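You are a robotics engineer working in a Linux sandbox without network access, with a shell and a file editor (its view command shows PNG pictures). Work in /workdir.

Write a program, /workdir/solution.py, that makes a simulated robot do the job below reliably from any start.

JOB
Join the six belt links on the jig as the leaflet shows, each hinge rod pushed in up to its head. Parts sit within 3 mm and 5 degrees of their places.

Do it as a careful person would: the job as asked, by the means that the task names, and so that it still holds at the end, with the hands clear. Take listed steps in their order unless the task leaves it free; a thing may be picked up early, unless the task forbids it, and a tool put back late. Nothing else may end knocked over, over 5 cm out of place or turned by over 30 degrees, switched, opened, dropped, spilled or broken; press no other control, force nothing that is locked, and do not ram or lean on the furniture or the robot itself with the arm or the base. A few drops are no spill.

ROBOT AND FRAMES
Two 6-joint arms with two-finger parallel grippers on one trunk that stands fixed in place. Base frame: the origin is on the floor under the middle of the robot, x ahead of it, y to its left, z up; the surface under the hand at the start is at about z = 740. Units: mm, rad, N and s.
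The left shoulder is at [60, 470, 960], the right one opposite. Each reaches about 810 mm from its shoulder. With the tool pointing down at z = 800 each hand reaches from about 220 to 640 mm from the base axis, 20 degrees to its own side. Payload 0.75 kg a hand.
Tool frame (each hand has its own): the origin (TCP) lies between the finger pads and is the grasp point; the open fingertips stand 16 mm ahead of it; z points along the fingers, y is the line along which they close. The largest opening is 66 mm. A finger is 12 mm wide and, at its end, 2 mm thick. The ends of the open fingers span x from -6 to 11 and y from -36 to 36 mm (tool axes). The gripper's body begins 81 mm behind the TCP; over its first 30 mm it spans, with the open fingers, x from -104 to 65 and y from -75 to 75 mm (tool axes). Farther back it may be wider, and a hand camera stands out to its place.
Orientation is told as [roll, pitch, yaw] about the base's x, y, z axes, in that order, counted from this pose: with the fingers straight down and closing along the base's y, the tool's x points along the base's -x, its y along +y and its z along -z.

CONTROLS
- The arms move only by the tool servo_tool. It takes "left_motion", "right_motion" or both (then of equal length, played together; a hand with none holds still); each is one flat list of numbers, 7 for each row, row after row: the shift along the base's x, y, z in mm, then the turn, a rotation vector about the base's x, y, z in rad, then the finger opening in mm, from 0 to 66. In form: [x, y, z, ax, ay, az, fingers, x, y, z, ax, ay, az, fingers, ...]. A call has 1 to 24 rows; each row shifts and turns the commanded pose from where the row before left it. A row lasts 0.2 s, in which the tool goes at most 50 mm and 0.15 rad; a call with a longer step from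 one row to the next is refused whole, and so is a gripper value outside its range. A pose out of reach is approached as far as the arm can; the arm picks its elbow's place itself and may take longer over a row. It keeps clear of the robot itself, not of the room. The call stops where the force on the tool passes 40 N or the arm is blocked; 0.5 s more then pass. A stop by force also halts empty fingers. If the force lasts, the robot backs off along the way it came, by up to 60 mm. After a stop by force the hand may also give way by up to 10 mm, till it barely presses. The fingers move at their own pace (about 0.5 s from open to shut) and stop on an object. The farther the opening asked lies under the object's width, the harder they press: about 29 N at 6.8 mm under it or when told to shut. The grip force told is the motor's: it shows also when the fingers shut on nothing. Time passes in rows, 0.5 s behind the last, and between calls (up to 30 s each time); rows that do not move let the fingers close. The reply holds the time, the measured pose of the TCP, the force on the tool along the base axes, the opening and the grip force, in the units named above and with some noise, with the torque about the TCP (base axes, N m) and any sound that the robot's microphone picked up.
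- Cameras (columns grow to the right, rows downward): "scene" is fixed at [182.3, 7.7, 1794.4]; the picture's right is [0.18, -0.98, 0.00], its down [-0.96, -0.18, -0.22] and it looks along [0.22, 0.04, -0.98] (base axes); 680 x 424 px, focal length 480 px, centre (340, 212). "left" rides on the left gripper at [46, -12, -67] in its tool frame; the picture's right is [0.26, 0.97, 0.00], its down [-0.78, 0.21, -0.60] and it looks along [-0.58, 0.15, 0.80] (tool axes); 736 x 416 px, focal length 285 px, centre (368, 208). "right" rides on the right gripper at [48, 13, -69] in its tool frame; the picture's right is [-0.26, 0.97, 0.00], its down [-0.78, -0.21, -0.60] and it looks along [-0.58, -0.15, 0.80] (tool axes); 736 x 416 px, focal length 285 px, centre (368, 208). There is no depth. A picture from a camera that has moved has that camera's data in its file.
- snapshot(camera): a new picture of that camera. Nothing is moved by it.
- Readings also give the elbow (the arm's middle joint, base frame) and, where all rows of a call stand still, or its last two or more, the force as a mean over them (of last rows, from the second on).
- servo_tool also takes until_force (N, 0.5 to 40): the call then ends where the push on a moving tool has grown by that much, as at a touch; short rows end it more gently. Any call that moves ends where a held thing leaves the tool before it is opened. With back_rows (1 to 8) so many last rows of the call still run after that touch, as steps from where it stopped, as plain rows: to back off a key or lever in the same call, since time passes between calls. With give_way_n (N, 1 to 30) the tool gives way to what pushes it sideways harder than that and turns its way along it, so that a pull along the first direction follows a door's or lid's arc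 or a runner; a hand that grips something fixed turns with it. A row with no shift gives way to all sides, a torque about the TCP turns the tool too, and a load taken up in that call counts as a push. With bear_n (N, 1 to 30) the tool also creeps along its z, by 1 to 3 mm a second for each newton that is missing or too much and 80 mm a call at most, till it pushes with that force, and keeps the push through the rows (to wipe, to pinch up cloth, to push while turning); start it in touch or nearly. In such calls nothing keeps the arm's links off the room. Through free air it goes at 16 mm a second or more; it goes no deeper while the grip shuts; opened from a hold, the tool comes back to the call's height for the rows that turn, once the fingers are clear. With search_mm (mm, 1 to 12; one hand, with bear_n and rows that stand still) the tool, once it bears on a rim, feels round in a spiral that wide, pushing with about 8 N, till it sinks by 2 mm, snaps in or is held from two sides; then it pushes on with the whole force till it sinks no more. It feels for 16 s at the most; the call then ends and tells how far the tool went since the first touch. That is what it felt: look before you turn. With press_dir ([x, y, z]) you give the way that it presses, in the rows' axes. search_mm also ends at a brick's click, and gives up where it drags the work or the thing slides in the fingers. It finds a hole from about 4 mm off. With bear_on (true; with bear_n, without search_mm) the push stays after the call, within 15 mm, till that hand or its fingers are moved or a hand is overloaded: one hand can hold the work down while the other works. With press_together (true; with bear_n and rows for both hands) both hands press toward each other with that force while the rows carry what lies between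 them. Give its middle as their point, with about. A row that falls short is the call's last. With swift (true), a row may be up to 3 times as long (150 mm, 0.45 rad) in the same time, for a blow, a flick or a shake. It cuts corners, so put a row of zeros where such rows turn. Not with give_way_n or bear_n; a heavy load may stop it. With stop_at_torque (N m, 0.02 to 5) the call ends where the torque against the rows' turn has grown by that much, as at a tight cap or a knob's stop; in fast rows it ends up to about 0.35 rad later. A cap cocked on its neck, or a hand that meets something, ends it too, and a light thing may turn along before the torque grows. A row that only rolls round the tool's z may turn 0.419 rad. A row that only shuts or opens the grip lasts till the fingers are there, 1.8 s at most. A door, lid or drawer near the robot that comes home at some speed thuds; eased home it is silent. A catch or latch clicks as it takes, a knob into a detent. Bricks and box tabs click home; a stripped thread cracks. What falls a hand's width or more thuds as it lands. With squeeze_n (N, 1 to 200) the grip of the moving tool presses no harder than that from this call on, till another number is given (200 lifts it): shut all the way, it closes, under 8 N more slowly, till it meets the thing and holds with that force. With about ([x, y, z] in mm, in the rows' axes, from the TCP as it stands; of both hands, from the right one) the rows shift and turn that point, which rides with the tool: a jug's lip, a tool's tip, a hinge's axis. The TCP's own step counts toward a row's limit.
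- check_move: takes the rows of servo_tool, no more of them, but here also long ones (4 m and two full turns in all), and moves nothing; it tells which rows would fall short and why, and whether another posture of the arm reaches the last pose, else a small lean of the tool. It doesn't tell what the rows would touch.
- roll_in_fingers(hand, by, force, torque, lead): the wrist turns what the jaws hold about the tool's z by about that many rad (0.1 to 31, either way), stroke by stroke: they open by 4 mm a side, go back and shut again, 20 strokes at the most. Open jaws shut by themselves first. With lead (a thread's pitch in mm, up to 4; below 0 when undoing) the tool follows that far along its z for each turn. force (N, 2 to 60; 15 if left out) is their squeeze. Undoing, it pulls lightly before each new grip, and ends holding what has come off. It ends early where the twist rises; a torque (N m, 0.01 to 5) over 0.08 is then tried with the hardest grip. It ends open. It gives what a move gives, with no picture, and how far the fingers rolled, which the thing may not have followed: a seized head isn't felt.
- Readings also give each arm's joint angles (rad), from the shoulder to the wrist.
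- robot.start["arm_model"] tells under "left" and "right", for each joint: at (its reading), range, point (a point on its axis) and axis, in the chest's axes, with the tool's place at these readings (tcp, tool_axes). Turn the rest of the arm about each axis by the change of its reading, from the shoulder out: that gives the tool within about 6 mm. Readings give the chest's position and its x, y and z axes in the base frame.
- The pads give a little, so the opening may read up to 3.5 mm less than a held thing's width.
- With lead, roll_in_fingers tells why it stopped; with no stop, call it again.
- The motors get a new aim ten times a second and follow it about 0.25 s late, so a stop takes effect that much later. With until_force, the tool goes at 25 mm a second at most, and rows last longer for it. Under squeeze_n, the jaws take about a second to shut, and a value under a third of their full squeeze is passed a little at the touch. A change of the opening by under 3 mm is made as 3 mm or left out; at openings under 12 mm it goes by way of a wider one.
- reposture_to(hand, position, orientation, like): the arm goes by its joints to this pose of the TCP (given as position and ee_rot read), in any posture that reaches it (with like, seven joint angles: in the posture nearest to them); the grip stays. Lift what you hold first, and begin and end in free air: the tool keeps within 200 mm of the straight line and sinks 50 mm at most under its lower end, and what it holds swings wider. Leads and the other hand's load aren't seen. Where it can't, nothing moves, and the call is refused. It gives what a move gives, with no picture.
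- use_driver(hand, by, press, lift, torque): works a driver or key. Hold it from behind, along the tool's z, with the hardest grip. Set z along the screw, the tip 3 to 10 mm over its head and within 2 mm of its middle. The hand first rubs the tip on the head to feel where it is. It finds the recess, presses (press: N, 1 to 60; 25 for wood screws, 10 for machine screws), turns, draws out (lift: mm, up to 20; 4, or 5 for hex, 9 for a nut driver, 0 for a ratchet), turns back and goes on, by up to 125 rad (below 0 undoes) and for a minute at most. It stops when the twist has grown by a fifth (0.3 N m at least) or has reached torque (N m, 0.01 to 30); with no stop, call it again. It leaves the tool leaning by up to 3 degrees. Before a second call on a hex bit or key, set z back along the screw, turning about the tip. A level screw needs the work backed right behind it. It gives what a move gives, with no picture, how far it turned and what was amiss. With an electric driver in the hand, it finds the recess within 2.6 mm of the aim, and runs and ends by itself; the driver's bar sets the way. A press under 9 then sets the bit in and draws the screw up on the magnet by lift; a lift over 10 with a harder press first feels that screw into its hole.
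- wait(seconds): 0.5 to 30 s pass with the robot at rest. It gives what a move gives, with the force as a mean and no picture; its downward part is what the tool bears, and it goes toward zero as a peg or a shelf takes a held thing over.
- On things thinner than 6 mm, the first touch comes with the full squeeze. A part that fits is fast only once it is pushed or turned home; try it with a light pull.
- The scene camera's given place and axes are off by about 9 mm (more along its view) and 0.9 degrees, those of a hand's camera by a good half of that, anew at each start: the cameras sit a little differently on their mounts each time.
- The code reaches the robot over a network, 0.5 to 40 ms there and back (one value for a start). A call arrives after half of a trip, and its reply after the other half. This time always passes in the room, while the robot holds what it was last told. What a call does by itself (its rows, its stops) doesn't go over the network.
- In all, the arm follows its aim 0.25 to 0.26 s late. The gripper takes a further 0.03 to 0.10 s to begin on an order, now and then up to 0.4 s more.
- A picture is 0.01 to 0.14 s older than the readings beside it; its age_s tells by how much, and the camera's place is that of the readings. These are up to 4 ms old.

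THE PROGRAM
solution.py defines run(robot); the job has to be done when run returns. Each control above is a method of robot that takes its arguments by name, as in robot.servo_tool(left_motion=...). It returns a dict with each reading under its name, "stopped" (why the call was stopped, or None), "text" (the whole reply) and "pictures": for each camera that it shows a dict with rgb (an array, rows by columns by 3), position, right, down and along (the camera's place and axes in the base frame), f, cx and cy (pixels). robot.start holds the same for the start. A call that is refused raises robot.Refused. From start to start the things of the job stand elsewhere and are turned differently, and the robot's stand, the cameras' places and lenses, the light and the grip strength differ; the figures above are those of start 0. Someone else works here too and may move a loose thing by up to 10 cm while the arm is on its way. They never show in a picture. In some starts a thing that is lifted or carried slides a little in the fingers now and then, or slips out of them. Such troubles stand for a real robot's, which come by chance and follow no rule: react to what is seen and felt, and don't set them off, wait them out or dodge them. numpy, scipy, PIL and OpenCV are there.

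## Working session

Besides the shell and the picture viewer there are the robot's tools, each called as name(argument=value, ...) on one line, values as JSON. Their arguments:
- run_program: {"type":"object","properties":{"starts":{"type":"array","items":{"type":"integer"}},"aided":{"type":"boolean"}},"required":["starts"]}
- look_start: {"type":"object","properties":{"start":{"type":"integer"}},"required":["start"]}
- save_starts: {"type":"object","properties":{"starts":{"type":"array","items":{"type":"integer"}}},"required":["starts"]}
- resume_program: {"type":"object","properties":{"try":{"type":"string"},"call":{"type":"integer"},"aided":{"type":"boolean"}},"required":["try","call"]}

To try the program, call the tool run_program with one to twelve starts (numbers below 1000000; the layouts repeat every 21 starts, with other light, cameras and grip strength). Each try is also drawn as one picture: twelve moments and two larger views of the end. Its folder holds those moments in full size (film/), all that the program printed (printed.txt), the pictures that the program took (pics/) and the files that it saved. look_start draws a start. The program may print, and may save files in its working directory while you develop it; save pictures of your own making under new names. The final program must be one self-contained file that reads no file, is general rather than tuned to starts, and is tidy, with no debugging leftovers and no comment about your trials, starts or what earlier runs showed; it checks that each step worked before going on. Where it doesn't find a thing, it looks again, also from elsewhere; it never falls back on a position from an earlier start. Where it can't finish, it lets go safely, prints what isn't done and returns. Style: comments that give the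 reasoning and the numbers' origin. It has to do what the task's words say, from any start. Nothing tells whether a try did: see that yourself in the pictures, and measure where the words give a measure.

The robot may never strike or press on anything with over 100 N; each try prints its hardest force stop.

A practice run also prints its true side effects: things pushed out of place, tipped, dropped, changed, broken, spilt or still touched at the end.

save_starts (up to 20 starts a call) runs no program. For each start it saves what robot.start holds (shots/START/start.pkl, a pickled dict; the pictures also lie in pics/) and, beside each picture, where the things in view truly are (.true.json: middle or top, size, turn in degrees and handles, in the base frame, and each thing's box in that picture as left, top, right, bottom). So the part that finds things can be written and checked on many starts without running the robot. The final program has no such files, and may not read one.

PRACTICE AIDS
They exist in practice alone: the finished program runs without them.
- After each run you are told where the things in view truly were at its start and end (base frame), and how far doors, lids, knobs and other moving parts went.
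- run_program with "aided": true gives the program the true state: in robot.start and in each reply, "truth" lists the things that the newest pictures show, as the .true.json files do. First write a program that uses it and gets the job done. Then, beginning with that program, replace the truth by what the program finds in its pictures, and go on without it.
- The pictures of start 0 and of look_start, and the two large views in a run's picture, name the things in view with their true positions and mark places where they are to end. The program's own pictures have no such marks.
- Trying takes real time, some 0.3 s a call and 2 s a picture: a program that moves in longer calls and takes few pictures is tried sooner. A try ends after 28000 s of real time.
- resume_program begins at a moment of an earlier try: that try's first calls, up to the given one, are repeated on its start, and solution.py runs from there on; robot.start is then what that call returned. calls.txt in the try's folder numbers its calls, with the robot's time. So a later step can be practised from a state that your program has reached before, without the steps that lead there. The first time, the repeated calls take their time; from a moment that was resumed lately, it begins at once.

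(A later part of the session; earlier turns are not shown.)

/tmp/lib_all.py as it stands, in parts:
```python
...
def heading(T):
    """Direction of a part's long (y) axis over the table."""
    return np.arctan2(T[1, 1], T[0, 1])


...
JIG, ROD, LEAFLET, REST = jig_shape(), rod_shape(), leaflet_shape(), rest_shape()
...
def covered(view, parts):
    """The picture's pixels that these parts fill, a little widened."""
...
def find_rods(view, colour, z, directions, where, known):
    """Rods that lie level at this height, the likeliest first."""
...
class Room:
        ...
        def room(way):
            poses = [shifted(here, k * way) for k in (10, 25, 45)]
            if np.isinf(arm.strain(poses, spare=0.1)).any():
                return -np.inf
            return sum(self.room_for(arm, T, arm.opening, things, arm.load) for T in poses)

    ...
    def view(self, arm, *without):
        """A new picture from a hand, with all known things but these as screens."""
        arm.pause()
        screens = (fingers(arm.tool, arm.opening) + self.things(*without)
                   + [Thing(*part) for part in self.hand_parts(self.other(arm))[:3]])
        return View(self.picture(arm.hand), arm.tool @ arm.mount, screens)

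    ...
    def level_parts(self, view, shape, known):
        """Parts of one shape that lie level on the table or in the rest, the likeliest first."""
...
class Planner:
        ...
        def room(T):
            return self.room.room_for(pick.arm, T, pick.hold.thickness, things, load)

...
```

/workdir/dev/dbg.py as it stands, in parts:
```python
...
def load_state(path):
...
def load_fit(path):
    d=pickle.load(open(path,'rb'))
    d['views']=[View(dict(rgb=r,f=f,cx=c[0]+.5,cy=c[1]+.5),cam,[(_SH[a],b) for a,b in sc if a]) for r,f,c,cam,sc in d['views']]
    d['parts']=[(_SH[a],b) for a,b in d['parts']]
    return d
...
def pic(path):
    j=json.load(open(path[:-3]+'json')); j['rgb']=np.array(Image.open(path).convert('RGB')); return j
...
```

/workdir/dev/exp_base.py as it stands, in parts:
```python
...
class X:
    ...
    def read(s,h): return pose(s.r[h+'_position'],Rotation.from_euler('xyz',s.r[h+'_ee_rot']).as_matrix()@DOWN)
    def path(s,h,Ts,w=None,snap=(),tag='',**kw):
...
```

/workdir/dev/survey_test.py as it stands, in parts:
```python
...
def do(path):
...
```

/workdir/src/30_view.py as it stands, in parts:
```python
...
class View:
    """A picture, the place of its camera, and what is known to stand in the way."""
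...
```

```bash
cd /workdir && cat > /tmp/t.py <<'E'
import sys,os,re; sys.path.insert(0,'dev')
from dbg import *
find_rods.__globals__['VERB']=True
def scene_for(run,call):
    best=None
    for p in sorted(glob.glob(run+'/pics/*scene.png')):
        pass
for run in sys.argv[1:]:
    log=open(run+'/log.txt').read().split('\n')
    sur=[l for l in log if 'SURVEY' in l]; ps=sorted(glob.glob(run+'/pics/*scene.png'))[1:]
    for l,p in zip(sur,ps):
        if 'belt 6' not in l: continue
        call=int(l[1:].split('|')[0]); room=load_state(f'{run}/state_{call}.pkl'); view=View(pic(p))
        view.screens=[room.jig]+room.belt
        known = covered(view, [room.jig] + room.leaflet + room.belt + list(room.hinged.values()))
        print(p,'hinged',len(room.hinged))
        r=room.level_parts(view,ROD,known)
        print(' ->',len(r)+len(room.hinged),[int(t.T[2,3]) for t in r])
E
python /tmp/t.py runs/019_start38 runs/019_start22 runs/019_start25 runs/019_start28 2>&1 | python -c "
import sys
o=''
for l in sys.stdin:
    w=l.split()
    if w[0]=='rod': o+=f' {w[1][0]}:{float(w[-4]):.2f}/{w[-3]}'
    elif w[0]=='->': print(o,l.strip()); o=''
    else: o=l.strip().replace('runs/019_','').replace('/pics/',' ').replace('_scene.png','')
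"
```

```text
start38 1206 hinged 0 o:0.79/0.77 o:0.78/0.8 t:0.85/0.88 -> 3 [768, 768, 745]
start38 1258 hinged 0 o:0.79/0.78 t:0.85/0.87 t:0.84/0.83 -> 3 [768, 745, 745]
start38 146 hinged 0 o:0.78/0.82 o:0.77/0.78 o:0.77/0.78 o:0.77/0.78 o:0.77/0.77 -> 5 [768, 769, 769, 768, 768]
start38 192 hinged 0 o:0.78/0.78 o:0.77/0.78 o:0.77/0.77 o:0.77/0.79 o:0.77/0.8 -> 5 [768, 768, 768, 769, 768]
start38 237 hinged 1 o:0.78/0.8 o:0.78/0.78 o:0.78/0.76 o:0.78/0.78 o:0.77/0.77 -> 6 [768, 768, 768, 769, 768]
start38 278 hinged 1 o:0.78/0.78 o:0.78/0.8 o:0.78/0.78 o:0.77/0.77 o:0.77/0.76 -> 6 [768, 768, 768, 768, 769]
start38 320 hinged 1 o:0.78/0.79 o:0.78/0.77 o:0.78/0.79 o:0.78/0.78 o:0.77/0.77 -> 6 [768, 768, 768, 769, 768]
start38 350 hinged 1 o:0.79/0.79 o:0.78/0.73 o:0.78/0.76 o:0.77/0.8 t:0.82/0.83 -> 6 [768, 768, 768, 768, 745]
start38 382 hinged 1 o:0.79/0.79 o:0.78/0.73 o:0.78/0.75 o:0.78/0.79 t:0.81/0.82 -> 6 [768, 768, 768, 768, 745]
start38 425 hinged 1 o:0.78/0.8 o:0.78/0.73 o:0.77/0.79 o:0.75/0.8 t:0.82/0.83 -> 6 [768, 768, 768, 768, 745]
start38 508 hinged 1 o:0.80/0.8 o:0.78/0.8 o:0.78/0.72 o:0.76/0.77 -> 5 [768, 768, 768, 768]
start38 520 hinged 1 o:0.79/0.79 o:0.78/0.74 o:0.76/0.81 o:0.75/0.78 -> 5 [768, 768, 768, 768]
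start38 569 hinged 2 o:0.79/0.8 o:0.78/0.74 o:0.77/0.79 o:0.75/0.78 -> 6 [768, 768, 768, 768]
start38 620 hinged 2 o:0.79/0.8 o:0.78/0.72 o:0.78/0.79 o:0.74/0.78 -> 6 [768, 768, 768, 768]
start38 677 hinged 2 o:0.79/0.8 o:0.79/0.72 o:0.77/0.8 o:0.75/0.77 -> 6 [768, 768, 768, 768]
start38 717 hinged 2 o:0.79/0.74 o:0.78/0.78 o:0.77/0.8 o:0.51/0.56 -> 6 [768, 768, 768, 769]
start38 745 hinged 2 o:0.79/0.8 o:0.78/0.73 o:0.77/0.79 o:0.76/0.79 -> 6 [768, 768, 768, 769]
start38 789 hinged 2 o:0.79/0.8 o:0.78/0.73 o:0.77/0.79 o:0.75/0.77 -> 6 [768, 768, 768, 768]
start38 870 hinged 2 o:0.80/0.78 o:0.80/0.8 o:0.79/0.78 -> 5 [768, 768, 768]
start38 897 hinged 2 o:0.79/0.8 o:0.79/0.78 o:0.79/0.78 -> 5 [768, 768, 768]
start38 925 hinged 2 o:0.79/0.79 o:0.78/0.8 t:0.81/0.85 -> 5 [768, 768, 745]
start38 937 hinged 2 o:0.79/0.79 o:0.79/0.79 t:0.81/0.85 -> 5 [768, 768, 745]
start38 978 hinged 2 o:0.80/0.78 o:0.79/0.81 t:0.81/0.85 -> 5 [768, 768, 745]
start22 544 hinged 0 o:0.79/0.69 o:0.77/0.76 o:0.77/0.73 o:0.75/0.78 o:0.75/0.77 -> 5 [769, 768, 768, 769, 768]
start22 620 hinged 1 o:0.77/0.77 o:0.77/0.74 o:0.76/0.77 o:0.75/0.79 -> 5 [768, 768, 768, 768]
start22 691 hinged 2 o:0.77/0.73 o:0.76/0.77 o:0.75/0.77 -> 5 [768, 769, 768]
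start22 720 hinged 2 o:0.77/0.74 o:0.76/0.78 o:0.76/0.76 -> 5 [768, 769, 768]
start22 783 hinged 3 o:0.77/0.74 o:0.76/0.74 -> 5 [768, 768]
start22 852 hinged 4 o:0.76/0.75 -> 5 [768]
start25 398 hinged 0 o:0.81/0.76 o:0.80/0.79 o:0.80/0.8 o:0.79/0.76 o:0.79/0.77 -> 5 [768, 768, 768, 768, 769]
start25 457 hinged 1 o:0.81/0.79 o:0.80/0.78 o:0.80/0.76 o:0.80/0.74 -> 5 [769, 769, 769, 769]
start25 484 hinged 1 o:0.81/0.8 o:0.80/0.75 o:0.80/0.76 o:0.79/0.79 -> 5 [769, 769, 769, 769]
start25 542 hinged 2 o:0.81/0.79 o:0.80/0.75 o:0.79/0.78 -> 5 [768, 768, 769]
start25 569 hinged 2 o:0.81/0.8 o:0.81/0.76 o:0.80/0.78 -> 5 [768, 768, 769]
start25 628 hinged 3 o:0.80/0.76 o:0.80/0.78 -> 5 [769, 769]
start25 690 hinged 4 o:0.80/0.78 -> 5 [769]
start25 720 hinged 4 o:0.80/0.77 -> 5 [769]
start25 783 hinged 5 -> 5 []
start28 441 hinged 0 o:0.80/0.77 o:0.79/0.76 o:0.78/0.75 o:0.78/0.79 o:0.77/0.77 -> 5 [768, 769, 768, 769, 769]
start28 501 hinged 1 o:0.80/0.78 o:0.79/0.77 o:0.79/0.79 o:0.79/0.8 -> 5 [769, 768, 768, 768]
start28 561 hinged 2 o:0.80/0.78 o:0.80/0.75 o:0.78/0.81 -> 5 [769, 768, 769]
start28 618 hinged 3 o:0.80/0.73 o:0.78/0.77 -> 5 [768, 769]
start28 645 hinged 3 o:0.80/0.72 o:0.78/0.77 -> 5 [768, 769]
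start28 708 hinged 4 o:0.80/0.76 -> 5 [768]
start28 773 hinged 5 -> 5 []
```

```bash
cd /workdir && cat > /tmp/t.py <<'E'
import sys; sys.path.insert(0,'dev')
from survey_test import *
find_rods.__globals__['VERB']=True
L=open('my/parked.txt').read().split('\n')
for s in ('1038','1034','1050','1058'):
    print(s); do([p for p in L if s in p][0])
E
python /tmp/t.py; python dev/survey_test.py 1014 1034 1038 1050 1058 1035 >/dev/null
```

```text
1038
   rod orange 0.6 0.79 350.0 14.0
   rod orange 0.59 0.8 388.0 -58.0
   rod orange 0.57 0.78 370.0 -22.0
   rod orange 0.56 0.7 408.0 -94.0
   rod orange 0.47 0.5 426.0 -128.0
   rod orange 0.38 0.52 402.0 -142.0
1034
   rod orange 0.48 0.75 472.0 -216.0
   rod orange 0.45 0.74 482.0 -254.0
   rod orange 0.45 0.69 500.0 -332.0
   rod orange 0.43 0.74 490.0 -294.0
   rod orange 0.4 0.75 510.0 -370.0
1050
   rod orange 0.46 0.71 426.0 -172.0
   rod orange 0.46 0.73 418.0 -210.0
   rod orange 0.45 0.66 408.0 -248.0
   rod orange 0.44 0.72 400.0 -284.0
   rod orange 0.43 0.64 392.0 -322.0
   rod thin orange 0.46 0.71 346.0 240.0
1058
   rod orange 0.64 0.8 446.0 -440.0
   rod orange 0.6 0.81 434.0 -402.0
   rod orange 0.6 0.79 396.0 -288.0
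   rod orange 0.59 0.79 420.0 -364.0
   rod orange 0.58 0.79 408.0 -326.0
```

View /workdir/my/a.png

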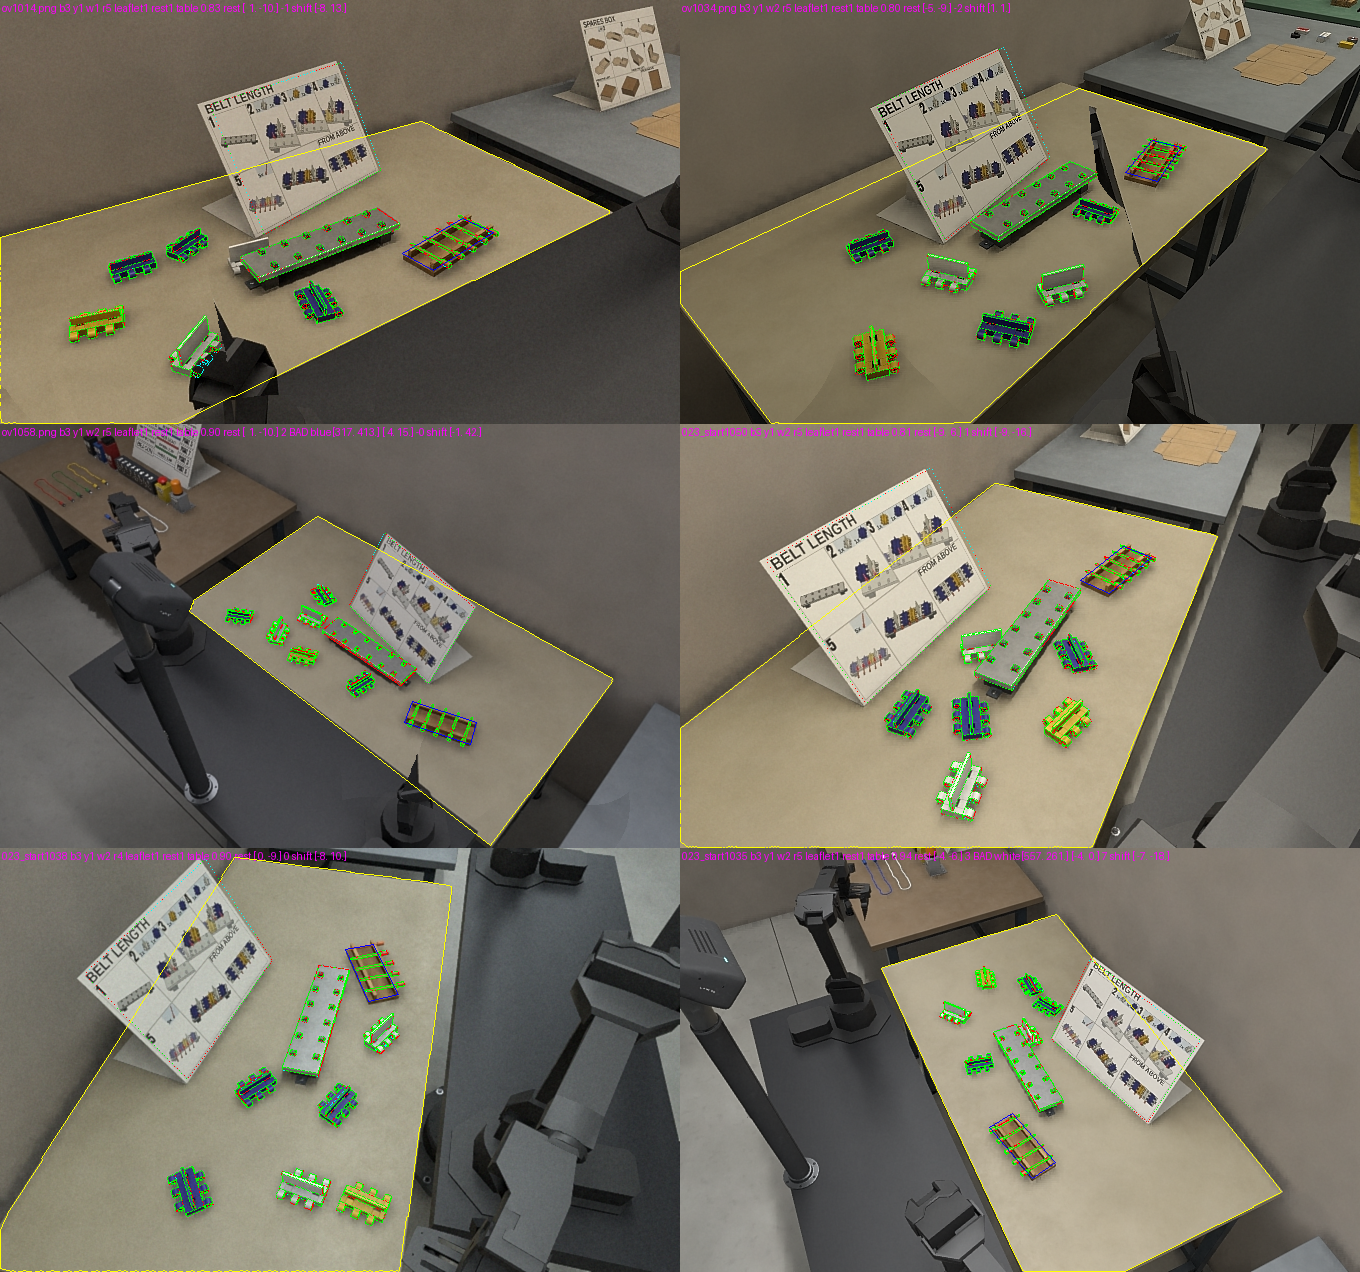

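```bash
cd /workdir && grep -H "strays" runs/019_start*/log.txt | cut -c1-260 | sed 's/runs.019_//; s/.log.txt//' | awk 'NR<=200' | cut -c1-200 | head -120; grep -H "MISHAP" runs/019_start*/log.txt | sed 's/runs.019_//; s/.log.txt//' | cut -c1-150 | grep -v start38 | grep -v start52 | head -30
```

```text
start20:[201|447]     fit55 strays yellow [399.1 454.9 738.2] tilt 1 hd 96
start22:[267|618]     fit62 strays yellow [405.8  59.9 737.6] tilt 1 hd 92
start22:[448|1037]     fit104 strays blue [363.6 113.  737.9] tilt 1 hd 72
start25:[150|360]     fit39 strays blue [499.7 417.2 740.4] tilt 1 hd 49 [614.3 319.3 738.4] tilt 1 hd 163
start25:[153|368]     fit41 strays blue [500.  416.4 740.7] tilt 1 hd 48
start25:[157|379]     fit44 strays blue [501.2 416.3 738.4] tilt 1 hd 48 [615.5 317.9 737. ] tilt 1 hd 162
start25:[227|539]     fit62 strays blue [497.7 416.1 737.2] tilt 0 hd 48
start25:[230|545]     fit64 strays yellow [303.9 375.1 739.8] tilt 1 hd 66
start28:[134|328]     fit35 strays blue [620.1 304.2 733.3] tilt 1 hd 132 [454.6 406.2 736.6] tilt 0 hd 91
start28:[137|335]     fit37 strays blue [619.4 308.5 738.8] tilt 0 hd 132
start28:[141|346]     fit40 strays blue [455.1 411.  739. ] tilt 1 hd 90
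start38:[314|677]     fit86 strays orange [352.9 -37.  755.1] tilt 48 hd 78 [355.7 -53.  747. ] tilt 1 hd -68 [367.2 -10.8 797.8] tilt 7 hd -65
start38:[344|764]     fit91 strays orange [354.  -54.3 746.3] tilt 2 hd -71 [ 433.4 -258.9  771.4] tilt 0 hd 3 [ 430.7 -180.1  767.9] tilt 0 hd 3 [ 431.9 -219.7  769.9] tilt 0 hd 3 [ 452.6 -300.4  767
start38:[352|800]     fit93 strays orange [354.2 -52.1 748.6] tilt 3 hd -70 [ 425.5 -202.6  780.8] tilt 13 hd -16 [ 423.6 -232.5  785.4] tilt 11 hd -16 [ 451.5 -324.6  754.7] tilt 0 hd 4 [ 445.  -281.
start38:[355|808]     fit95 strays orange [354.5 -52.9 747.4] tilt 3 hd -70 [ 434.9 -226.5  763.5] tilt 2 hd 6 [ 428.9 -245.4  778.6] tilt 13 hd -17 [ 432.8 -186.2  762.6] tilt 4 hd -2 [ 449.9 -322.2 
start38:[384|892]     fit101 strays orange [ 436.8 -296.7  769.8] tilt 1 hd 4 [ 433.9 -257.4  771.5] tilt 3 hd 0 [ 432.1 -215.7  768. ] tilt 2 hd 5 [ 429.7 -175.6  768.3] tilt 2 hd 5
start38:[387|902]     fit104 strays orange [355.  -54.2 747.5] tilt 1 hd -70 [ 430.3 -177.6  768.5] tilt 0 hd 3 [ 432.8 -217.6  767.8] tilt 0 hd 3 [ 434.5 -257.   769.2] tilt 5 hd -1 [ 443.1 -306.8  7
start38:[390|910]     fit107 strays orange [355.3 -56.3 749.4] tilt 0 hd -70 [ 430.1 -177.9  769.2] tilt 1 hd 4 [ 434.5 -257.2  769. ] tilt 5 hd -0 [ 428.2 -218.5  772.1] tilt 77 hd -122 [ 432.5 -217.
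start38:[393|920]     fit109 strays orange [354.2 -54.1 745.9] tilt 0 hd -71 [ 431.3 -256.5  774.2] tilt 4 hd -1 [ 428.9 -179.5  771.3] tilt 1 hd 3 [ 432.  -219.6  770. ] tilt 0 hd 3 [ 509.8 -309.9  7
start38:[396|930]     fit112 strays orange [354.2 -58.4 752.1] tilt 1 hd -70 [ 431.3 -217.9  769.6] tilt 1 hd 3 [ 429.2 -177.5  768.9] tilt 0 hd 3 [ 433.6 -257.4  768.9] tilt 5 hd -0 [ 436.1 -297.9  7
start38:[477|1128]     fit140 strays orange [ 434.4 -256.7  770.1] tilt 4 hd -0 [ 437.3 -296.4  768.3] tilt 0 hd 3 [ 430.3 -175.5  767.4] tilt 1 hd 4 [ 437.4 -204.3  747.4] tilt 11 hd -3
start38:[480|1137]     fit143 strays orange [ 432.7 -216.9  769.2] tilt 0 hd 3 [ 437.6 -296.8  768.4] tilt 0 hd 3 [ 434.8 -256.5  769.5] tilt 5 hd -0
start38:[483|1146]     fit145 strays orange [ 434.4 -256.6  769.4] tilt 4 hd -1 [ 436.1 -295.9  771.9] tilt 2 hd 2 [ 432.8 -217.4  767.2] tilt 0 hd 3 [ 430.6 -177.3  767.4] tilt 0 hd 3 [ 397.5 -254.4 
start38:[486|1154]     fit148 strays orange [ 430.8 -177.2  767.5] tilt 0 hd 3 [ 433.1 -217.   766.7] tilt 0 hd 3 [ 434.7 -256.7  767.8] tilt 4 hd -1 [ 437.  -297.1  768.3] tilt 1 hd 3 [ 432.  -256.8 
start38:[489|1162]     fit150 strays orange [ 435.6 -298.2  770. ] tilt 0 hd 3 [ 429.8 -178.3  768.4] tilt 0 hd 3 [ 432.1 -218.4  768. ] tilt 0 hd 3 [ 434.5 -258.6  765.1] tilt 8 hd -3
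start38:[492|1172]     fit153 strays orange [ 434.7 -256.3  768.1] tilt 5 hd -1 [ 437.2 -296.6  766.8] tilt 1 hd 3 [ 438.4 -250.7  752.1] tilt 63 hd -146 [ 433.4 -215.1  765.2] tilt 1 hd 2
start38:[495|1181]     fit156 strays orange [ 430.  -177.8  768.7] tilt 0 hd 3 [ 432.6 -217.5  767.4] tilt 1 hd 3 [ 434.4 -257.4  767.7] tilt 5 hd -1 [ 437.8 -298.7  764.3] tilt 4 hd 2 [ 434.8 -296.4 
start38:[498|1191]     fit158 strays orange [ 434.5 -259.3  768.1] tilt 5 hd -1 [ 434.8 -298.1  772.1] tilt 1 hd 3 [ 432.5 -219.9  767.5] tilt 7 hd 2 [ 429.9 -179.4  767.9] tilt 7 hd 3 [ 429.1 -258.2 
start38:[506|1227]     fit160 strays orange [ 400.  -153.5  797.9] tilt 42 hd 122 [ 426.4 -175.4  773.1] tilt 11 hd -9 [ 426.5 -240.1  781.9] tilt 0 hd -8 [ 438.  -268.5  761.9] tilt 5 hd -15 [ 510.5 
start38:[523|1291]     fit164 strays orange [ 432.  -215.1  768. ] tilt 2 hd 5 [ 433.8 -256.4  770.7] tilt 3 hd -0 [ 436.4 -295.9  769.2] tilt 0 hd 3 [ 429.6 -175.6  769. ] tilt 1 hd 4
start38:[526|1299]     fit166 strays orange [ 438.1 -297.1  766.5] tilt 0 hd 3 [ 433.3 -217.   766.8] tilt 0 hd 3 [ 435.4 -256.7  766.9] tilt 5 hd -0 [ 431.1 -175.8  765. ] tilt 2 hd 5
start38:[529|1308]     fit169 strays orange [ 433.2 -217.7  767.1] tilt 0 hd 3 [ 430.6 -178.7  769.3] tilt 1 hd 4 [ 438.  -298.1  765.6] tilt 1 hd 3 [ 435.1 -257.5  767.6] tilt 5 hd -1
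start38:[532|1318]     fit171 strays orange [ 434.  -256.1  768.2] tilt 4 hd -1 [ 434.7 -294.5  774.5] tilt 3 hd 2 [ 432.6 -216.7  765.8] tilt 0 hd 3 [ 430.3 -176.7  767.2] tilt 1 hd 3
start38:[535|1327]     fit173 strays orange [ 436.2 -299.4  769.9] tilt 0 hd 3 [ 434.2 -259.2  768.6] tilt 5 hd -1 [ 433.3 -259.7  768.6] tilt 61 hd 146 [ 434.2 -220.4  763.9] tilt 2 hd 4 [ 431.  -179
start38:[543|1363]     fit175 strays orange [ 413.1 -162.2  790.8] tilt 41 hd 123 [ 431.9 -183.5  764.7] tilt 7 hd -4 [ 425.8 -208.   778.9] tilt 13 hd -14 [ 445.8 -321.9  755.9] tilt 3 hd 7 [ 457.7 -
start38:[551|1398]     fit178 strays orange [ 432.6 -216.9  766.1] tilt 1 hd 3 [ 437.8 -298.3  763.6] tilt 8 hd 3 [ 435.  -257.1  765.6] tilt 6 hd -1 [ 434.3 -173.9  761.6] tilt 1 hd 3 [ 439.  -218.2 
start38:[554|1407]     fit181 strays orange [ 434.3 -256.5  767.2] tilt 5 hd -1 [ 445.8 -293.2  745.5] tilt 8 hd 2 [ 423.7 -262.1  783.1] tilt 65 hd -139 [ 435.1 -211.4  757.4] tilt 4 hd 2
start38:[573|1473]     fit185 strays orange [ 429.6 -177.2  769.9] tilt 1 hd 3 [ 432.  -216.9  769.1] tilt 0 hd 3 [ 433.8 -256.4  770.5] tilt 4 hd -1 [ 436.4 -296.8  769.8] tilt 0 hd 3
start38:[576|1482]     fit188 strays orange [ 434.1 -257.1  768.4] tilt 5 hd -1 [ 432.9 -216.5  766.4] tilt 0 hd 3 [ 437.8 -297.2  765.4] tilt 1 hd 3 [ 453.1 -250.9  747.5] tilt 50 hd -162
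start38:[579|1491]     fit191 strays orange [ 433.6 -257.   771.2] tilt 3 hd 0 [ 436.5 -296.5  768.9] tilt 0 hd 3 [ 431.4 -218.1  771.9] tilt 2 hd 2 [ 429.3 -177.   769.8] tilt 0 hd 3
start38:[582|1500]     fit194 strays orange [ 432.2 -217.   768.7] tilt 0 hd 3 [ 434.  -256.9  769.5] tilt 4 hd -0 [ 436.8 -297.   768. ] tilt 0 hd 3
start38:[585|1509]     fit197 strays orange [ 430.1 -177.3  767.4] tilt 0 hd 3 [ 434.9 -257.2  766.5] tilt 6 hd -1 [ 432.2 -217.6  767.9] tilt 0 hd 3 [ 436.  -297.9  768.4] tilt 13 hd 1 [ 413.8 -223.6
start38:[588|1518]     fit200 strays orange [ 441.7 -296.5  771.7] tilt 7 hd 0 [ 429.8 -177.9  769.9] tilt 0 hd 3 [ 435.  -257.6  766.9] tilt 6 hd -1 [ 432.  -217.8  770.3] tilt 1 hd 3 [ 395.9 -254.2 
start38:[591|1527]     fit202 strays orange [ 434.9 -298.9  772.5] tilt 1 hd 3 [ 433.2 -259.2  770.8] tilt 5 hd -1 [ 429.4 -179.9  769.5] tilt 1 hd 3 [ 434.2 -221.1  762.1] tilt 2 hd 3 [ 406.3 -215.1 
start38:[599|1564]     fit204 strays orange [ 421.1 -171.2  782.2] tilt 42 hd 123 [ 431.2 -183.6  764.2] tilt 11 hd -8 [ 434.7 -225.5  763.4] tilt 3 hd -1 [ 440.6 -313.8  760.2] tilt 2 hd -1
start38:[627|1646]     fit210 strays orange [ 433.9 -256.5  769.6] tilt 4 hd -0 [ 436.6 -296.3  768.4] tilt 0 hd 3 [ 432.  -216.1  768.5] tilt 1 hd 4 [ 429.8 -175.3  767.8] tilt 2 hd 5
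start38:[630|1656]     fit213 strays orange [ 429.7 -177.1  769.1] tilt 0 hd 3 [ 433.8 -256.8  769.6] tilt 4 hd -1 [ 432.1 -217.   768.4] tilt 0 hd 3 [ 436.4 -297.2  769. ] tilt 0 hd 3
start38:[633|1665]     fit216 strays orange [ 429.8 -177.6  768.8] tilt 0 hd 3 [ 433.9 -257.   770.2] tilt 4 hd -1 [ 432.3 -217.6  767.8] tilt 0 hd 3 [ 435.3 -296.   774.4] tilt 3 hd 2
start38:[636|1674]     fit218 strays orange [ 435.2 -298.3  771.2] tilt 0 hd 3 [ 430.1 -178.9  767.6] tilt 1 hd 3 [ 433.6 -258.5  769.2] tilt 5 hd -1 [ 433.  -219.6  764.4] tilt 9 hd 2
start38:[639|1684]     fit220 strays orange [ 449.  -255.6  784.4] tilt 23 hd -6 [ 436.3 -298.6  768.5] tilt 2 hd 2 [ 443.6 -179.5  777. ] tilt 22 hd 8 [ 436.8 -217.6  754.7] tilt 1 hd 3
start38:[642|1692]     fit223 strays orange [ 430.9 -219.   768.9] tilt 0 hd 3 [ 434.9 -298.7  767.7] tilt 0 hd 3 [ 432.4 -258.7  770. ] tilt 4 hd -1
start38:[645|1701]     fit226 strays orange [ 430.9 -219.4  768.1] tilt 0 hd 3 [ 433.4 -258.8  766.8] tilt 5 hd -1 [ 436.  -299.5  765.4] tilt 1 hd 3 [ 430.8 -178.2  765.8] tilt 1 hd 3
start38:[648|1710]     fit228 strays orange [ 429.  -179.2  767.3] tilt 1 hd 3 [ 431.7 -219.2  765.2] tilt 2 hd 3 [ 432.8 -259.6  767.4] tilt 6 hd -1 [ 434.9 -300.4  767.5] tilt 2 hd 3 [ 432.6 -301.1 
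start38:[667|1776]     fit233 strays orange 
start38:[670|1783]     fit236 strays orange 
start38:[677|1810]     fit238 strays orange 
start38:[680|1819]     fit240 strays orange [ 417.  -222.7  786.3] tilt 2 hd -7 [ 402.8 -126.6  800. ] tilt 12 hd -19 [ 446.1 -248.6  753.9] tilt 3 hd 11 [ 502.8 -304.2  749.7] tilt 9 hd 162 [ 450.3 -
start38:[693|1870]     fit243 strays orange [ 431.7 -217.9  771.6] tilt 1 hd 2 [ 436.4 -296.5  770.4] tilt 1 hd 4 [ 434.  -255.4  768.1] tilt 1 hd 1 [ 429.5 -177.9  771.2] tilt 0 hd 4 [ 397.2 -255.7  
start38:[696|1878]     fit246 strays orange [ 433.5 -256.9  771.1] tilt 4 hd -0 [ 436.4 -296.4  768.7] tilt 0 hd 3 [ 431.6 -217.   770. ] tilt 1 hd 4 [ 429.5 -175.5  767.9] tilt 2 hd 5
start38:[699|1887]     fit248 strays orange [ 431.9 -218.3  769. ] tilt 1 hd 4 [ 429.6 -178.   767.9] tilt 0 hd 3 [ 434.4 -257.5  767.7] tilt 5 hd -1 [ 436.5 -297.8  768.9] tilt 1 hd 3
start38:[702|1897]     fit250 strays orange [ 432.9 -257.5  770.8] tilt 4 hd -1 [ 431.6 -218.9  768.5] tilt 0 hd 3 [ 430.  -178.6  766.6] tilt 1 hd 3 [ 443.8 -298.9  768.2] tilt 7 hd -1 [ 392.2 -249.3
start38:[705|1906]     fit253 strays orange [ 429.5 -178.3  769.2] tilt 0 hd 3 [ 435.9 -298.2  768.1] tilt 0 hd 3 [ 431.8 -217.8  768. ] tilt 0 hd 3 [ 433.6 -257.5  767.2] tilt 6 hd -1
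start38:[737|1992]     fit259 strays orange [ 431.9 -216.8  768.7] tilt 0 hd 3 [ 433.7 -256.8  770. ] tilt 4 hd -0 [ 436.4 -296.9  768.7] tilt 0 hd 3 [ 430.9 -255.5  765.5] tilt 74 hd -147
start38:[740|2001]     fit262 strays orange [ 429.4 -177.3  769.1] tilt 0 hd 3 [ 433.6 -256.7  770.1] tilt 4 hd -1 [ 436.2 -297.1  769.6] tilt 0 hd 3 [ 431.9 -217.1  768.3] tilt 0 hd 3 [ 427.6 -217.4 
start38:[743|2011]     fit265 strays orange [ 433.6 -257.1  771.4] tilt 3 hd -0 [ 436.5 -296.4  768.7] tilt 1 hd 3 [ 431.7 -217.6  770.9] tilt 2 hd 2 [ 429.8 -175.6  767.7] tilt 2 hd 5
start38:[746|2020]     fit267 strays orange [ 433.4 -256.2  769.7] tilt 4 hd -1 [ 441.2 -296.3  769.4] tilt 7 hd 0 [ 431.9 -217.1  767.7] tilt 0 hd 3 [ 429.9 -177.1  767.8] tilt 1 hd 3 [ 391.3 -253.4 
start38:[749|2030]     fit270 strays orange [ 432.7 -216.6  765.3] tilt 0 hd 3 [ 434.6 -256.5  765.1] tilt 5 hd -1 [ 436.9 -297.4  764.7] tilt 0 hd 3 [ 435.  -254.8  755.3] tilt 69 hd -157 [ 427.3 -17
start38:[884|2357]     fit319 strays orange [ 433.2 -227.3  769.4] tilt 1 hd 3 [ 430.9 -188.5  770.7] tilt 1 hd 4
start38:[887|2365]     fit322 strays orange [ 430.8 -188.4  770. ] tilt 1 hd 3 [ 354.1 -103.4  750.3] tilt 1 hd -70 [ 433.4 -227.5  767.8] tilt 0 hd 3
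start38:[890|2372]     fit324 strays orange [ 353.9 -105.7  750.9] tilt 3 hd -71 [ 429.5 -191.   772.6] tilt 2 hd 4 [ 434.1 -228.5  766.5] tilt 1 hd 3 [ 447.6 -188.6  774.8] tilt 45 hd -154 [ 409.3 -2
start38:[893|2380]     fit327 strays orange [ 354.  -105.2  749.8] tilt 1 hd -70 [ 434.8 -227.   765.1] tilt 1 hd 3 [ 437.2 -187.2  766.1] tilt 4 hd 5 [ 425.2 -233.   788.4] tilt 56 hd -145 [ 408.5 -2
start38:[925|2470]     fit333 strays orange [ 353.5 -105.3  750.1] tilt 2 hd -71 [ 419.8 -237.8  802.4] tilt 61 hd -148 [ 427.3 -192.4  775.6] tilt 13 hd 9 [ 433.5 -228.2  767.9] tilt 0 hd 3
start38:[928|2478]     fit336 strays orange [ 430.9 -188.6  770.1] tilt 0 hd 4 [ 433.3 -228.1  769.5] tilt 0 hd 3
start38:[931|2486]     fit339 strays orange [ 430.7 -188.3  770.3] tilt 1 hd 4 [ 433.1 -227.4  768.8] tilt 0 hd 3 [ 360.2 -129.8  787.4] tilt 17 hd -71
start38:[934|2496]     fit341 strays orange [ 353.4 -102.   745.5] tilt 0 hd -70 [ 431.1 -229.3  772.7] tilt 7 hd 1 [ 426.2 -228.1  778.2] tilt 59 hd 163 [ 542.7 -228.5  750. ] tilt 1 hd -177
start38:[937|2506]     fit344 strays orange [ 353.  -103.1  750.1] tilt 1 hd -70 [ 430.3 -188.3  769.3] tilt 0 hd 3 [ 433.2 -227.6  767.1] tilt 0 hd 3 [ 412.5 -199.9  814. ] tilt 64 hd 32
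start38:[957|2572]     fit347 strays orange [ 353.5 -101.8  748.2] tilt 0 hd -70 [ 433.2 -228.3  767.4] tilt 0 hd 3 [ 431.8 -187.8  765. ] tilt 1 hd 3
start38:[960|2580]     fit350 strays orange [ 354.  -102.6  750.6] tilt 1 hd -70 [ 430.3 -188.1  770.4] tilt 1 hd 3 [ 432.6 -227.1  768.2] tilt 0 hd 3 [ 430.4 -226.3  764.2] tilt 73 hd -147
start38:[963|2588]     fit353 strays orange [ 430.6 -188.   769.9] tilt 1 hd 3 [ 432.8 -227.6  768.7] tilt 0 hd 3 [ 360.6 -123.3  789.5] tilt 22 hd -70 [ 429.8 -227.7  768.5] tilt 74 hd -174
start38:[966|2597]     fit355 strays orange [ 353.5 -102.1  745.5] tilt 1 hd -70 [ 431.4 -229.1  772.8] tilt 7 hd 2 [ 540.  -228.9  748.9] tilt 11 hd -174 [336.2 -70.7 757.6] tilt 1 hd -68
start38:[969|2606]     fit357 strays orange [ 430.5 -196.4  783.2] tilt 16 hd 10 [ 447.  -231.6  779.8] tilt 22 hd 8
start38:[972|2614]     fit359 strays orange [ 353.1 -106.2  750.2] tilt 1 hd -70 [ 431.5 -190.2  767.6] tilt 0 hd 3 [ 433.9 -230.2  767.6] tilt 0 hd 3 [ 422.4 -200.4  796.6] tilt 64 hd -142
start38:[1027|2758]     fit373 strays orange [ 411.6 -197.2  785.5] tilt 66 hd -138 [ 431.3 -188.4  767.5] tilt 0 hd 3 [ 434.4 -228.   764.9] tilt 1 hd 3 [ 416.2 -235.7  805. ] tilt 66 hd -166
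start38:[1030|2767]     fit376 strays orange [ 430.3 -188.4  770.4] tilt 1 hd 3 [ 432.7 -227.4  768.2] tilt 0 hd 3 [ 428.9 -227.4  768.9] tilt 73 hd -144
start38:[1033|2776]     fit379 strays orange [ 432.7 -227.7  769.4] tilt 0 hd 3 [ 430.6 -188.1  770.2] tilt 0 hd 3
start38:[1041|2812]     fit381 strays orange [ 384.  -165.8  820.7] tilt 37 hd 118 [ 427.  -184.7  775. ] tilt 2 hd 2 [ 455.6 -224.1  737.1] tilt 4 hd -1
start38:[1049|2846]     fit383 strays orange [ 430.2 -191.5  772.9] tilt 3 hd 4 [ 432.5 -229.2  768.1] tilt 0 hd 3
start38:[1068|2912]     fit387 strays orange [ 431.2 -188.4  769.9] tilt 0 hd 4 [ 433.7 -227.7  768.5] tilt 0 hd 3 [ 437.9 -229.1  780.9] tilt 77 hd -140
start38:[1071|2920]     fit390 strays orange [ 433.6 -228.1  769.1] tilt 0 hd 3 [ 431.5 -188.3  768.7] tilt 0 hd 3
start38:[1074|2929]     fit393 strays orange [ 431.1 -188.1  767.9] tilt 0 hd 3 [ 434.1 -227.2  765.7] tilt 1 hd 3 [ 420.8 -237.   799.9] tilt 67 hd -152
start38:[1077|2938]     fit395 strays orange [ 433.2 -187.9  762.1] tilt 1 hd 3 [ 437.5 -227.7  755.9] tilt 4 hd 2 [ 405.6 -195.3  786.2] tilt 65 hd -142
start38:[1085|2974]     fit397 strays orange [ 395.2 -160.9  803.3] tilt 41 hd 122 [ 433.9 -231.   767.6] tilt 5 hd -3 [ 429.2 -186.7  772.2] tilt 1 hd 2
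start38:[1105|3045]     fit401 strays orange [ 433.2 -228.2  768.8] tilt 0 hd 3 [ 430.9 -188.5  769.2] tilt 0 hd 3
start38:[1108|3053]     fit404 strays orange [ 431.  -188.2  769.9] tilt 1 hd 4 [ 433.7 -227.1  767.2] tilt 1 hd 3 [ 429.3 -227.4  769.6] tilt 73 hd -142
start38:[1111|3062]     fit406 strays orange [ 431.5 -188.7  767.2] tilt 0 hd 3 [ 417.6 -195.3  795.3] tilt 60 hd -144 [ 433.6 -228.8  767.6] tilt 0 hd 3
start38:[1114|3072]     fit409 strays orange [ 431.1 -187.9  767.6] tilt 0 hd 3 [ 441.8 -222.6  750.2] tilt 5 hd 1 [ 402.7 -244.8  830.8] tilt 59 hd 26
start38:[1122|3106]     fit411 strays orange [ 431.2 -190.2  768.5] tilt 4 hd -1 [ 432.8 -230.5  768.1] tilt 10 hd -10
start38:[1130|3144]     fit413 strays orange [ 432.4 -188.9  767.1] tilt 0 hd 3 [ 436.  -230.8  763.3] tilt 8 hd -1 [ 400.  -177.9  808.3] tilt 45 hd 128
start38:[1150|3213]     fit416 strays orange [ 419.9 -193.3  765. ] tilt 66 hd -166 [ 430.3 -190.8  770.9] tilt 0 hd 3 [ 434.5 -230.6  767.8] tilt 4 hd 4
start38:[1153|3222]     fit419 strays orange [ 430.3 -189.   770.9] tilt 1 hd 4 [ 432.6 -228.3  769.9] tilt 0 hd 3
start38:[1156|3230]     fit422 strays orange [ 432.7 -229.   769.7] tilt 0 hd 3 [ 430.4 -189.4  770.6] tilt 0 hd 3 [ 422.4 -191.1  779.7] tilt 81 hd -117
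start38:[1159|3239]     fit424 strays orange [ 432.6 -187.8  764.1] tilt 2 hd 2 [ 405.2 -199.4  802.5] tilt 65 hd -141 [ 433.  -229.1  769. ] tilt 1 hd 3
start38:[1162|3249]     fit427 strays orange [ 432.4 -187.3  764.7] tilt 1 hd 2 [ 435.5 -226.8  761.7] tilt 3 hd 2
start38:[1202|3349]     fit433 strays orange [352.7 -38.1 761.8] tilt 46 hd 77 [348.9 -61.4 740.1] tilt 3 hd -66 [388.4 -69.9 798.1] tilt 3 hd 109
start52:[48|135]     fit10 strays white 
start52:[56|162]     fit12 strays white 
start52:[117|294]     fit30 strays white 
start52:[125|321]     fit32 strays white 
start52:[136|356]     fit34 strays white 
start52:[144|382]     fit36 strays white 
start52:[155|417]     fit38 strays white 
start52:[163|444]     fit40 strays white 
start52:[174|480]     fit42 strays white 
start52:[182|507]     fit44 strays white 
start52:[193|542]     fit46 strays white 
start52:[201|569]     fit48 strays white [805.4 -23.2 799.1] tilt 26 hd 24
start52:[212|605]     fit50 strays white 
start52:[220|632]     fit52 strays white 
start52:[231|668]     fit54 strays white 
start52:[239|695]     fit56 strays white 
start20:[191|419] MISHAP the left arm stopped: stopped in row 4 (left hand): the held thing left the tool; the commanded pose is now the measured one 
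start22:[256|580] MISHAP the right arm stopped: stopped in row 9 (right hand): the held thing left the tool; the commanded pose is now the measured on
start22:[435|998] MISHAP the right arm stopped: stopped in row 1 (right hand): the held thing left the tool; the commanded pose is now the measured on
start23:[256|568] MISHAP no blue link is to be had ['<module>', 'run', 'run', 'work', 'move_a_link']
start23:[259|575] MISHAP no blue link is to be had ['<module>', 'run', 'run', 'work', 'move_a_link']
start23:[262|581] MISHAP no blue link is to be had ['<module>', 'run', 'run', 'work', 'move_a_link']
start23:[265|587] MISHAP no blue link is to be had ['<module>', 'run', 'run', 'work', 'move_a_link']
start23:[268|593] MISHAP no blue link is to be had ['<module>', 'run', 'run', 'work', 'move_a_link']
start23:[271|599] MISHAP no blue link is to be had ['<module>', 'run', 'run', 'work', 'move_a_link']
start23:[274|605] MISHAP no blue link is to be had ['<module>', 'run', 'run', 'work', 'move_a_link']
start23:[277|611] MISHAP no blue link is to be had ['<module>', 'run', 'run', 'work', 'move_a_link']
start23:[280|617] MISHAP no blue link is to be had ['<module>', 'run', 'run', 'work', 'move_a_link']
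start23:[283|623] MISHAP no blue link is to be had ['<module>', 'run', 'run', 'work', 'move_a_link']
start25:[139|328] MISHAP the part isn't where it was ['work', 'move_a_link', 'take', 'take', 'look_closely']
start25:[216|508] MISHAP the part hasn't come up with the fingers ['run', 'work', 'move_a_link', 'take', 'take']
start28:[123|295] MISHAP the part isn't where it was ['work', 'move_a_link', 'take', 'take', 'look_closely']
```

```bash
cd /workdir && python - <<'E'
import sys; sys.path.insert(0,'dev')
from dbg import *
for f in ['20/f055','22/f062','22/f104','25/f064']:
    d=load_fit(f'runs/019_start{f}.pkl'); T=d['parts'][0][1]; print(f,T[:3,3],np.degrees(heading(T)))
E
grep -H "MISHAP" runs/01[247]_start*/log.txt | sed 's/runs.//; s/.log.txt//' | cut -c1-170 | awk -F: '{c[$1]++; if (c[$1]<=3) print}' | head -50; sed -n '/\[19[0-9]|/p' runs/019_start25/log.txt | head -3;  grep -n -B12 "hasn't come up" runs/019_start25/log.txt | cut -c1-170
```

```text
20/f055 [389.07 485.67 745.  ] 71.04643712529104
22/f062 [409.01  49.57 745.  ] 37.660273282074606
22/f104 [360.69 103.14 745.  ] 66.83310485433913
25/f064 [302.42 365.72 745.  ] 55.71156755607554
012_start1:[99|233] MISHAP the left hand finds no free way ['run', 'run', 'move_a_link', 'set_on_table', 'travel']
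012_start16:[272|635] MISHAP the part isn't where it was ['run', 'move_a_link', 'take', 'take', 'look_closely']
012_start7:[217|498] MISHAP the right arm stopped: stopped in row 4 (right hand): the held thing left the tool; the commanded pose is now the measured one ['run', 'move_a
014_start1:[731|1482] MISHAP the hinge can't be watched ['run', 'work', 'move_a_rod', 'push_home', 'post_watcher']
014_start1:[737|1491] MISHAP the hinge can't be watched ['run', 'work', 'move_a_rod', 'push_home', 'post_watcher']
014_start1:[743|1500] MISHAP the hinge can't be watched ['run', 'work', 'move_a_rod', 'push_home', 'post_watcher']
014_start10:[74|168] MISHAP the link lies askew on the jig ['run', 'run', 'work', 'move_a_link', 'seat_link']
014_start19:[150|341] MISHAP the left arm stopped: stopped in row 9 (left hand): the held thing left the tool; the commanded pose is now the measured one ['work', 'move_a
014_start19:[293|645] MISHAP the left arm stopped: stopped in row 4 (left hand): the held thing left the tool; the commanded pose is now the measured one ['work', 'move_a
014_start19:[318|693] MISHAP the left arm stopped: stopped in row 4 (left hand): the held thing left the tool; the commanded pose is now the measured one ['work', 'move_a
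014_start2:[3370|7421] MISHAP the right arm stopped: out of reach ['work', 'move_a_rod', 'thread', 'travel', 'go']
014_start2:[3373|7424] MISHAP the right arm stopped: out of reach ['work', 'free_the_hands', 'set_on_table', 'travel', 'go']
014_start2:[3374|7425] MISHAP the right arm stopped: out of reach ['work', 'free_the_hands', 'set_on_table', 'travel', 'go']
014_start5:[233|513] MISHAP the link lies askew on the jig ['run', 'run', 'work', 'move_a_link', 'seat_link']
014_start7:[586|1218] MISHAP no rod is to be had ['<module>', 'run', 'run', 'work', 'move_a_rod']
014_start7:[591|1227] MISHAP no rod is to be had ['<module>', 'run', 'run', 'work', 'move_a_rod']
014_start7:[597|1237] MISHAP no rod is to be had ['<module>', 'run', 'run', 'work', 'move_a_rod']
017_start12:[174|400] MISHAP the part isn't where it was ['work', 'move_a_link', 'take', 'take', 'look_closely']
017_start14:[674|1401] MISHAP the rod doesn't go into its hinge ['run', 'run', 'work', 'move_a_rod', 'thread']
017_start17:[351|787] MISHAP the hinge can't be watched ['run', 'work', 'move_a_rod', 'thread', 'post_watcher']
017_start17:[380|853] MISHAP the hinge can't be watched ['run', 'work', 'move_a_rod', 'thread', 'post_watcher']
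017_start17:[436|986] MISHAP the hinge can't be watched ['run', 'work', 'move_a_rod', 'thread', 'post_watcher']
017_start18:[51|145] MISHAP the part isn't where it was ['work', 'move_a_link', 'take', 'take', 'look_closely']
017_start26:[496|1107] MISHAP the fingers have missed the part ['run', 'work', 'move_a_rod', 'take', 'take']
017_start26:[518|1161] MISHAP the hinge can't be watched ['run', 'work', 'move_a_rod', 'thread', 'post_watcher']
017_start31:[430|941] MISHAP the hinge can't be watched ['run', 'work', 'move_a_rod', 'thread', 'post_watcher']
017_start31:[488|1071] MISHAP the hinge can't be watched ['run', 'work', 'move_a_rod', 'thread', 'post_watcher']
017_start31:[521|1141] MISHAP the hinge can't be watched ['run', 'work', 'move_a_rod', 'thread', 'post_watcher']
017_start37:[56|154] MISHAP the fingers have missed the part ['run', 'work', 'move_a_link', 'take', 'take']
017_start37:[81|210] MISHAP the left arm stopped: stopped in row 2 (left hand): the held thing left the tool; the commanded pose is now the measured one ['work', 'move_a_
017_start37:[333|753] MISHAP the fingers have missed the part ['run', 'work', 'move_a_link', 'take', 'take']
017_start6:[378|820] MISHAP the left hand finds no free way ['run', 'work', 'move_a_rod', 'thread', 'travel']
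017_start6:[380|823] MISHAP the left hand finds no free way ['run', 'work', 'free_the_hands', 'set_on_table', 'travel']
017_start6:[382|827] MISHAP the left hand finds no free way ['run', 'work', 'free_the_hands', 'set_on_table', 'travel']
017_start8:[329|738] MISHAP the fingers have missed the part ['run', 'work', 'move_a_link', 'take', 'take']
[191|452]     approach left ok=True n=5 miss [-0.  -0.7 -0.8] turn [0.1 0.1 0.1] lag [ -4.   15.5 -39.8  -0.6  13.5   6.6] F [ 0.4 -0.5  1.9]
[193|456]     grip left 22.0 -> 21.8 miss before [ 0.3 -0.5 -1.1] F [-1.5  1.2 -0.6]
[196|459]     fit55 sight_jig sc 0.70 n 675 mv [ 0.1  0.4 -0.2][ 0.1 -0.1 -0.1] sd [0.1 0.1 0.1][0.  0.1 0. ]
106-[193|456]     grip left 22.0 -> 21.8 miss before [ 0.3 -0.5 -1.1] F [-1.5  1.2 -0.6]
107-[196|459]     fit55 sight_jig sc 0.70 n 675 mv [ 0.1  0.4 -0.2][ 0.1 -0.1 -0.1] sd [0.1 0.1 0.1][0.  0.1 0. ]
108-[196|459]       learn left n=9 off [-9.1  0.2  1.7 40.7  3.1 -9.8] shift [ 21.7 -25.3   0.3] local [-0.3  0.2 -0.8][ 0.1 -0.1 -0.1]
109-[196|459]     fit56 seat_link sc 0.68 n 251 mv [-0.4  0.3 -1.3][-0.2  0.1 -0.2] sd [0.1 0.2 0.3][0.4 0.2 0.1]
110-[200|474] SURVEY belt 3 hinged [] links [('b', 500, 415), ('y', 300, 370), ('w', 418, 533)] rods 5 spotted 1
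111-[200|474] TAKE yellow left cost 0.1 at [300.3 369.7 740. ] lean 28 tip [ 0.   8.  20.3] w 22.0 slide [0. 0. 0.] way [-0. -0. -1.]
112-[205|494]     fit57 look_closely sc 0.68 n 238 mv [ 1.6 -1.  -2.6][ 0.3  0.1 -0.3] sd [0.1 0.3 0.4][0.5 0.2 0.2]
113-[206|497]     approach left ok=True n=1 miss [ 1.9 -0.4  2.1] turn [ 0.5 -0.4  0.3] lag [  7.   29.5 -20.9  -2.5 -22.5   2. ] F [-0.1  0.5  2.8]
114-[208|498]     fit58 look_closely sc 0.62 n 360 mv [ 0.1 -0.3  0.7][-0.7  0.  -0. ] sd [0.1 0.2 0.2][0.2 0.1 0.1]
115-[208|498]     fit59 look_closely sc 0.65 n 600 mv [-0.  -0.1  0. ][-0.1 -0.   0.1] sd [0.  0.1 0.1][0.2 0.1 0.1]
116-[209|500]     approach left ok=True n=1 miss [ 0.4 -0.7  0.4] turn [ 0.5 -0.2  0.3] lag [  7.   29.5 -20.9  -2.5 -22.5   2. ] F [-0.1 -0.5  3.3]
117-[215|507]     grip left 0 -> 4.1 miss before [ 0.   0.4 -0.7] F [-1.3  1.1  3.2]
118:[216|508] MISHAP the part hasn't come up with the fingers ['run', 'work', 'move_a_link', 'take', 'take']
```

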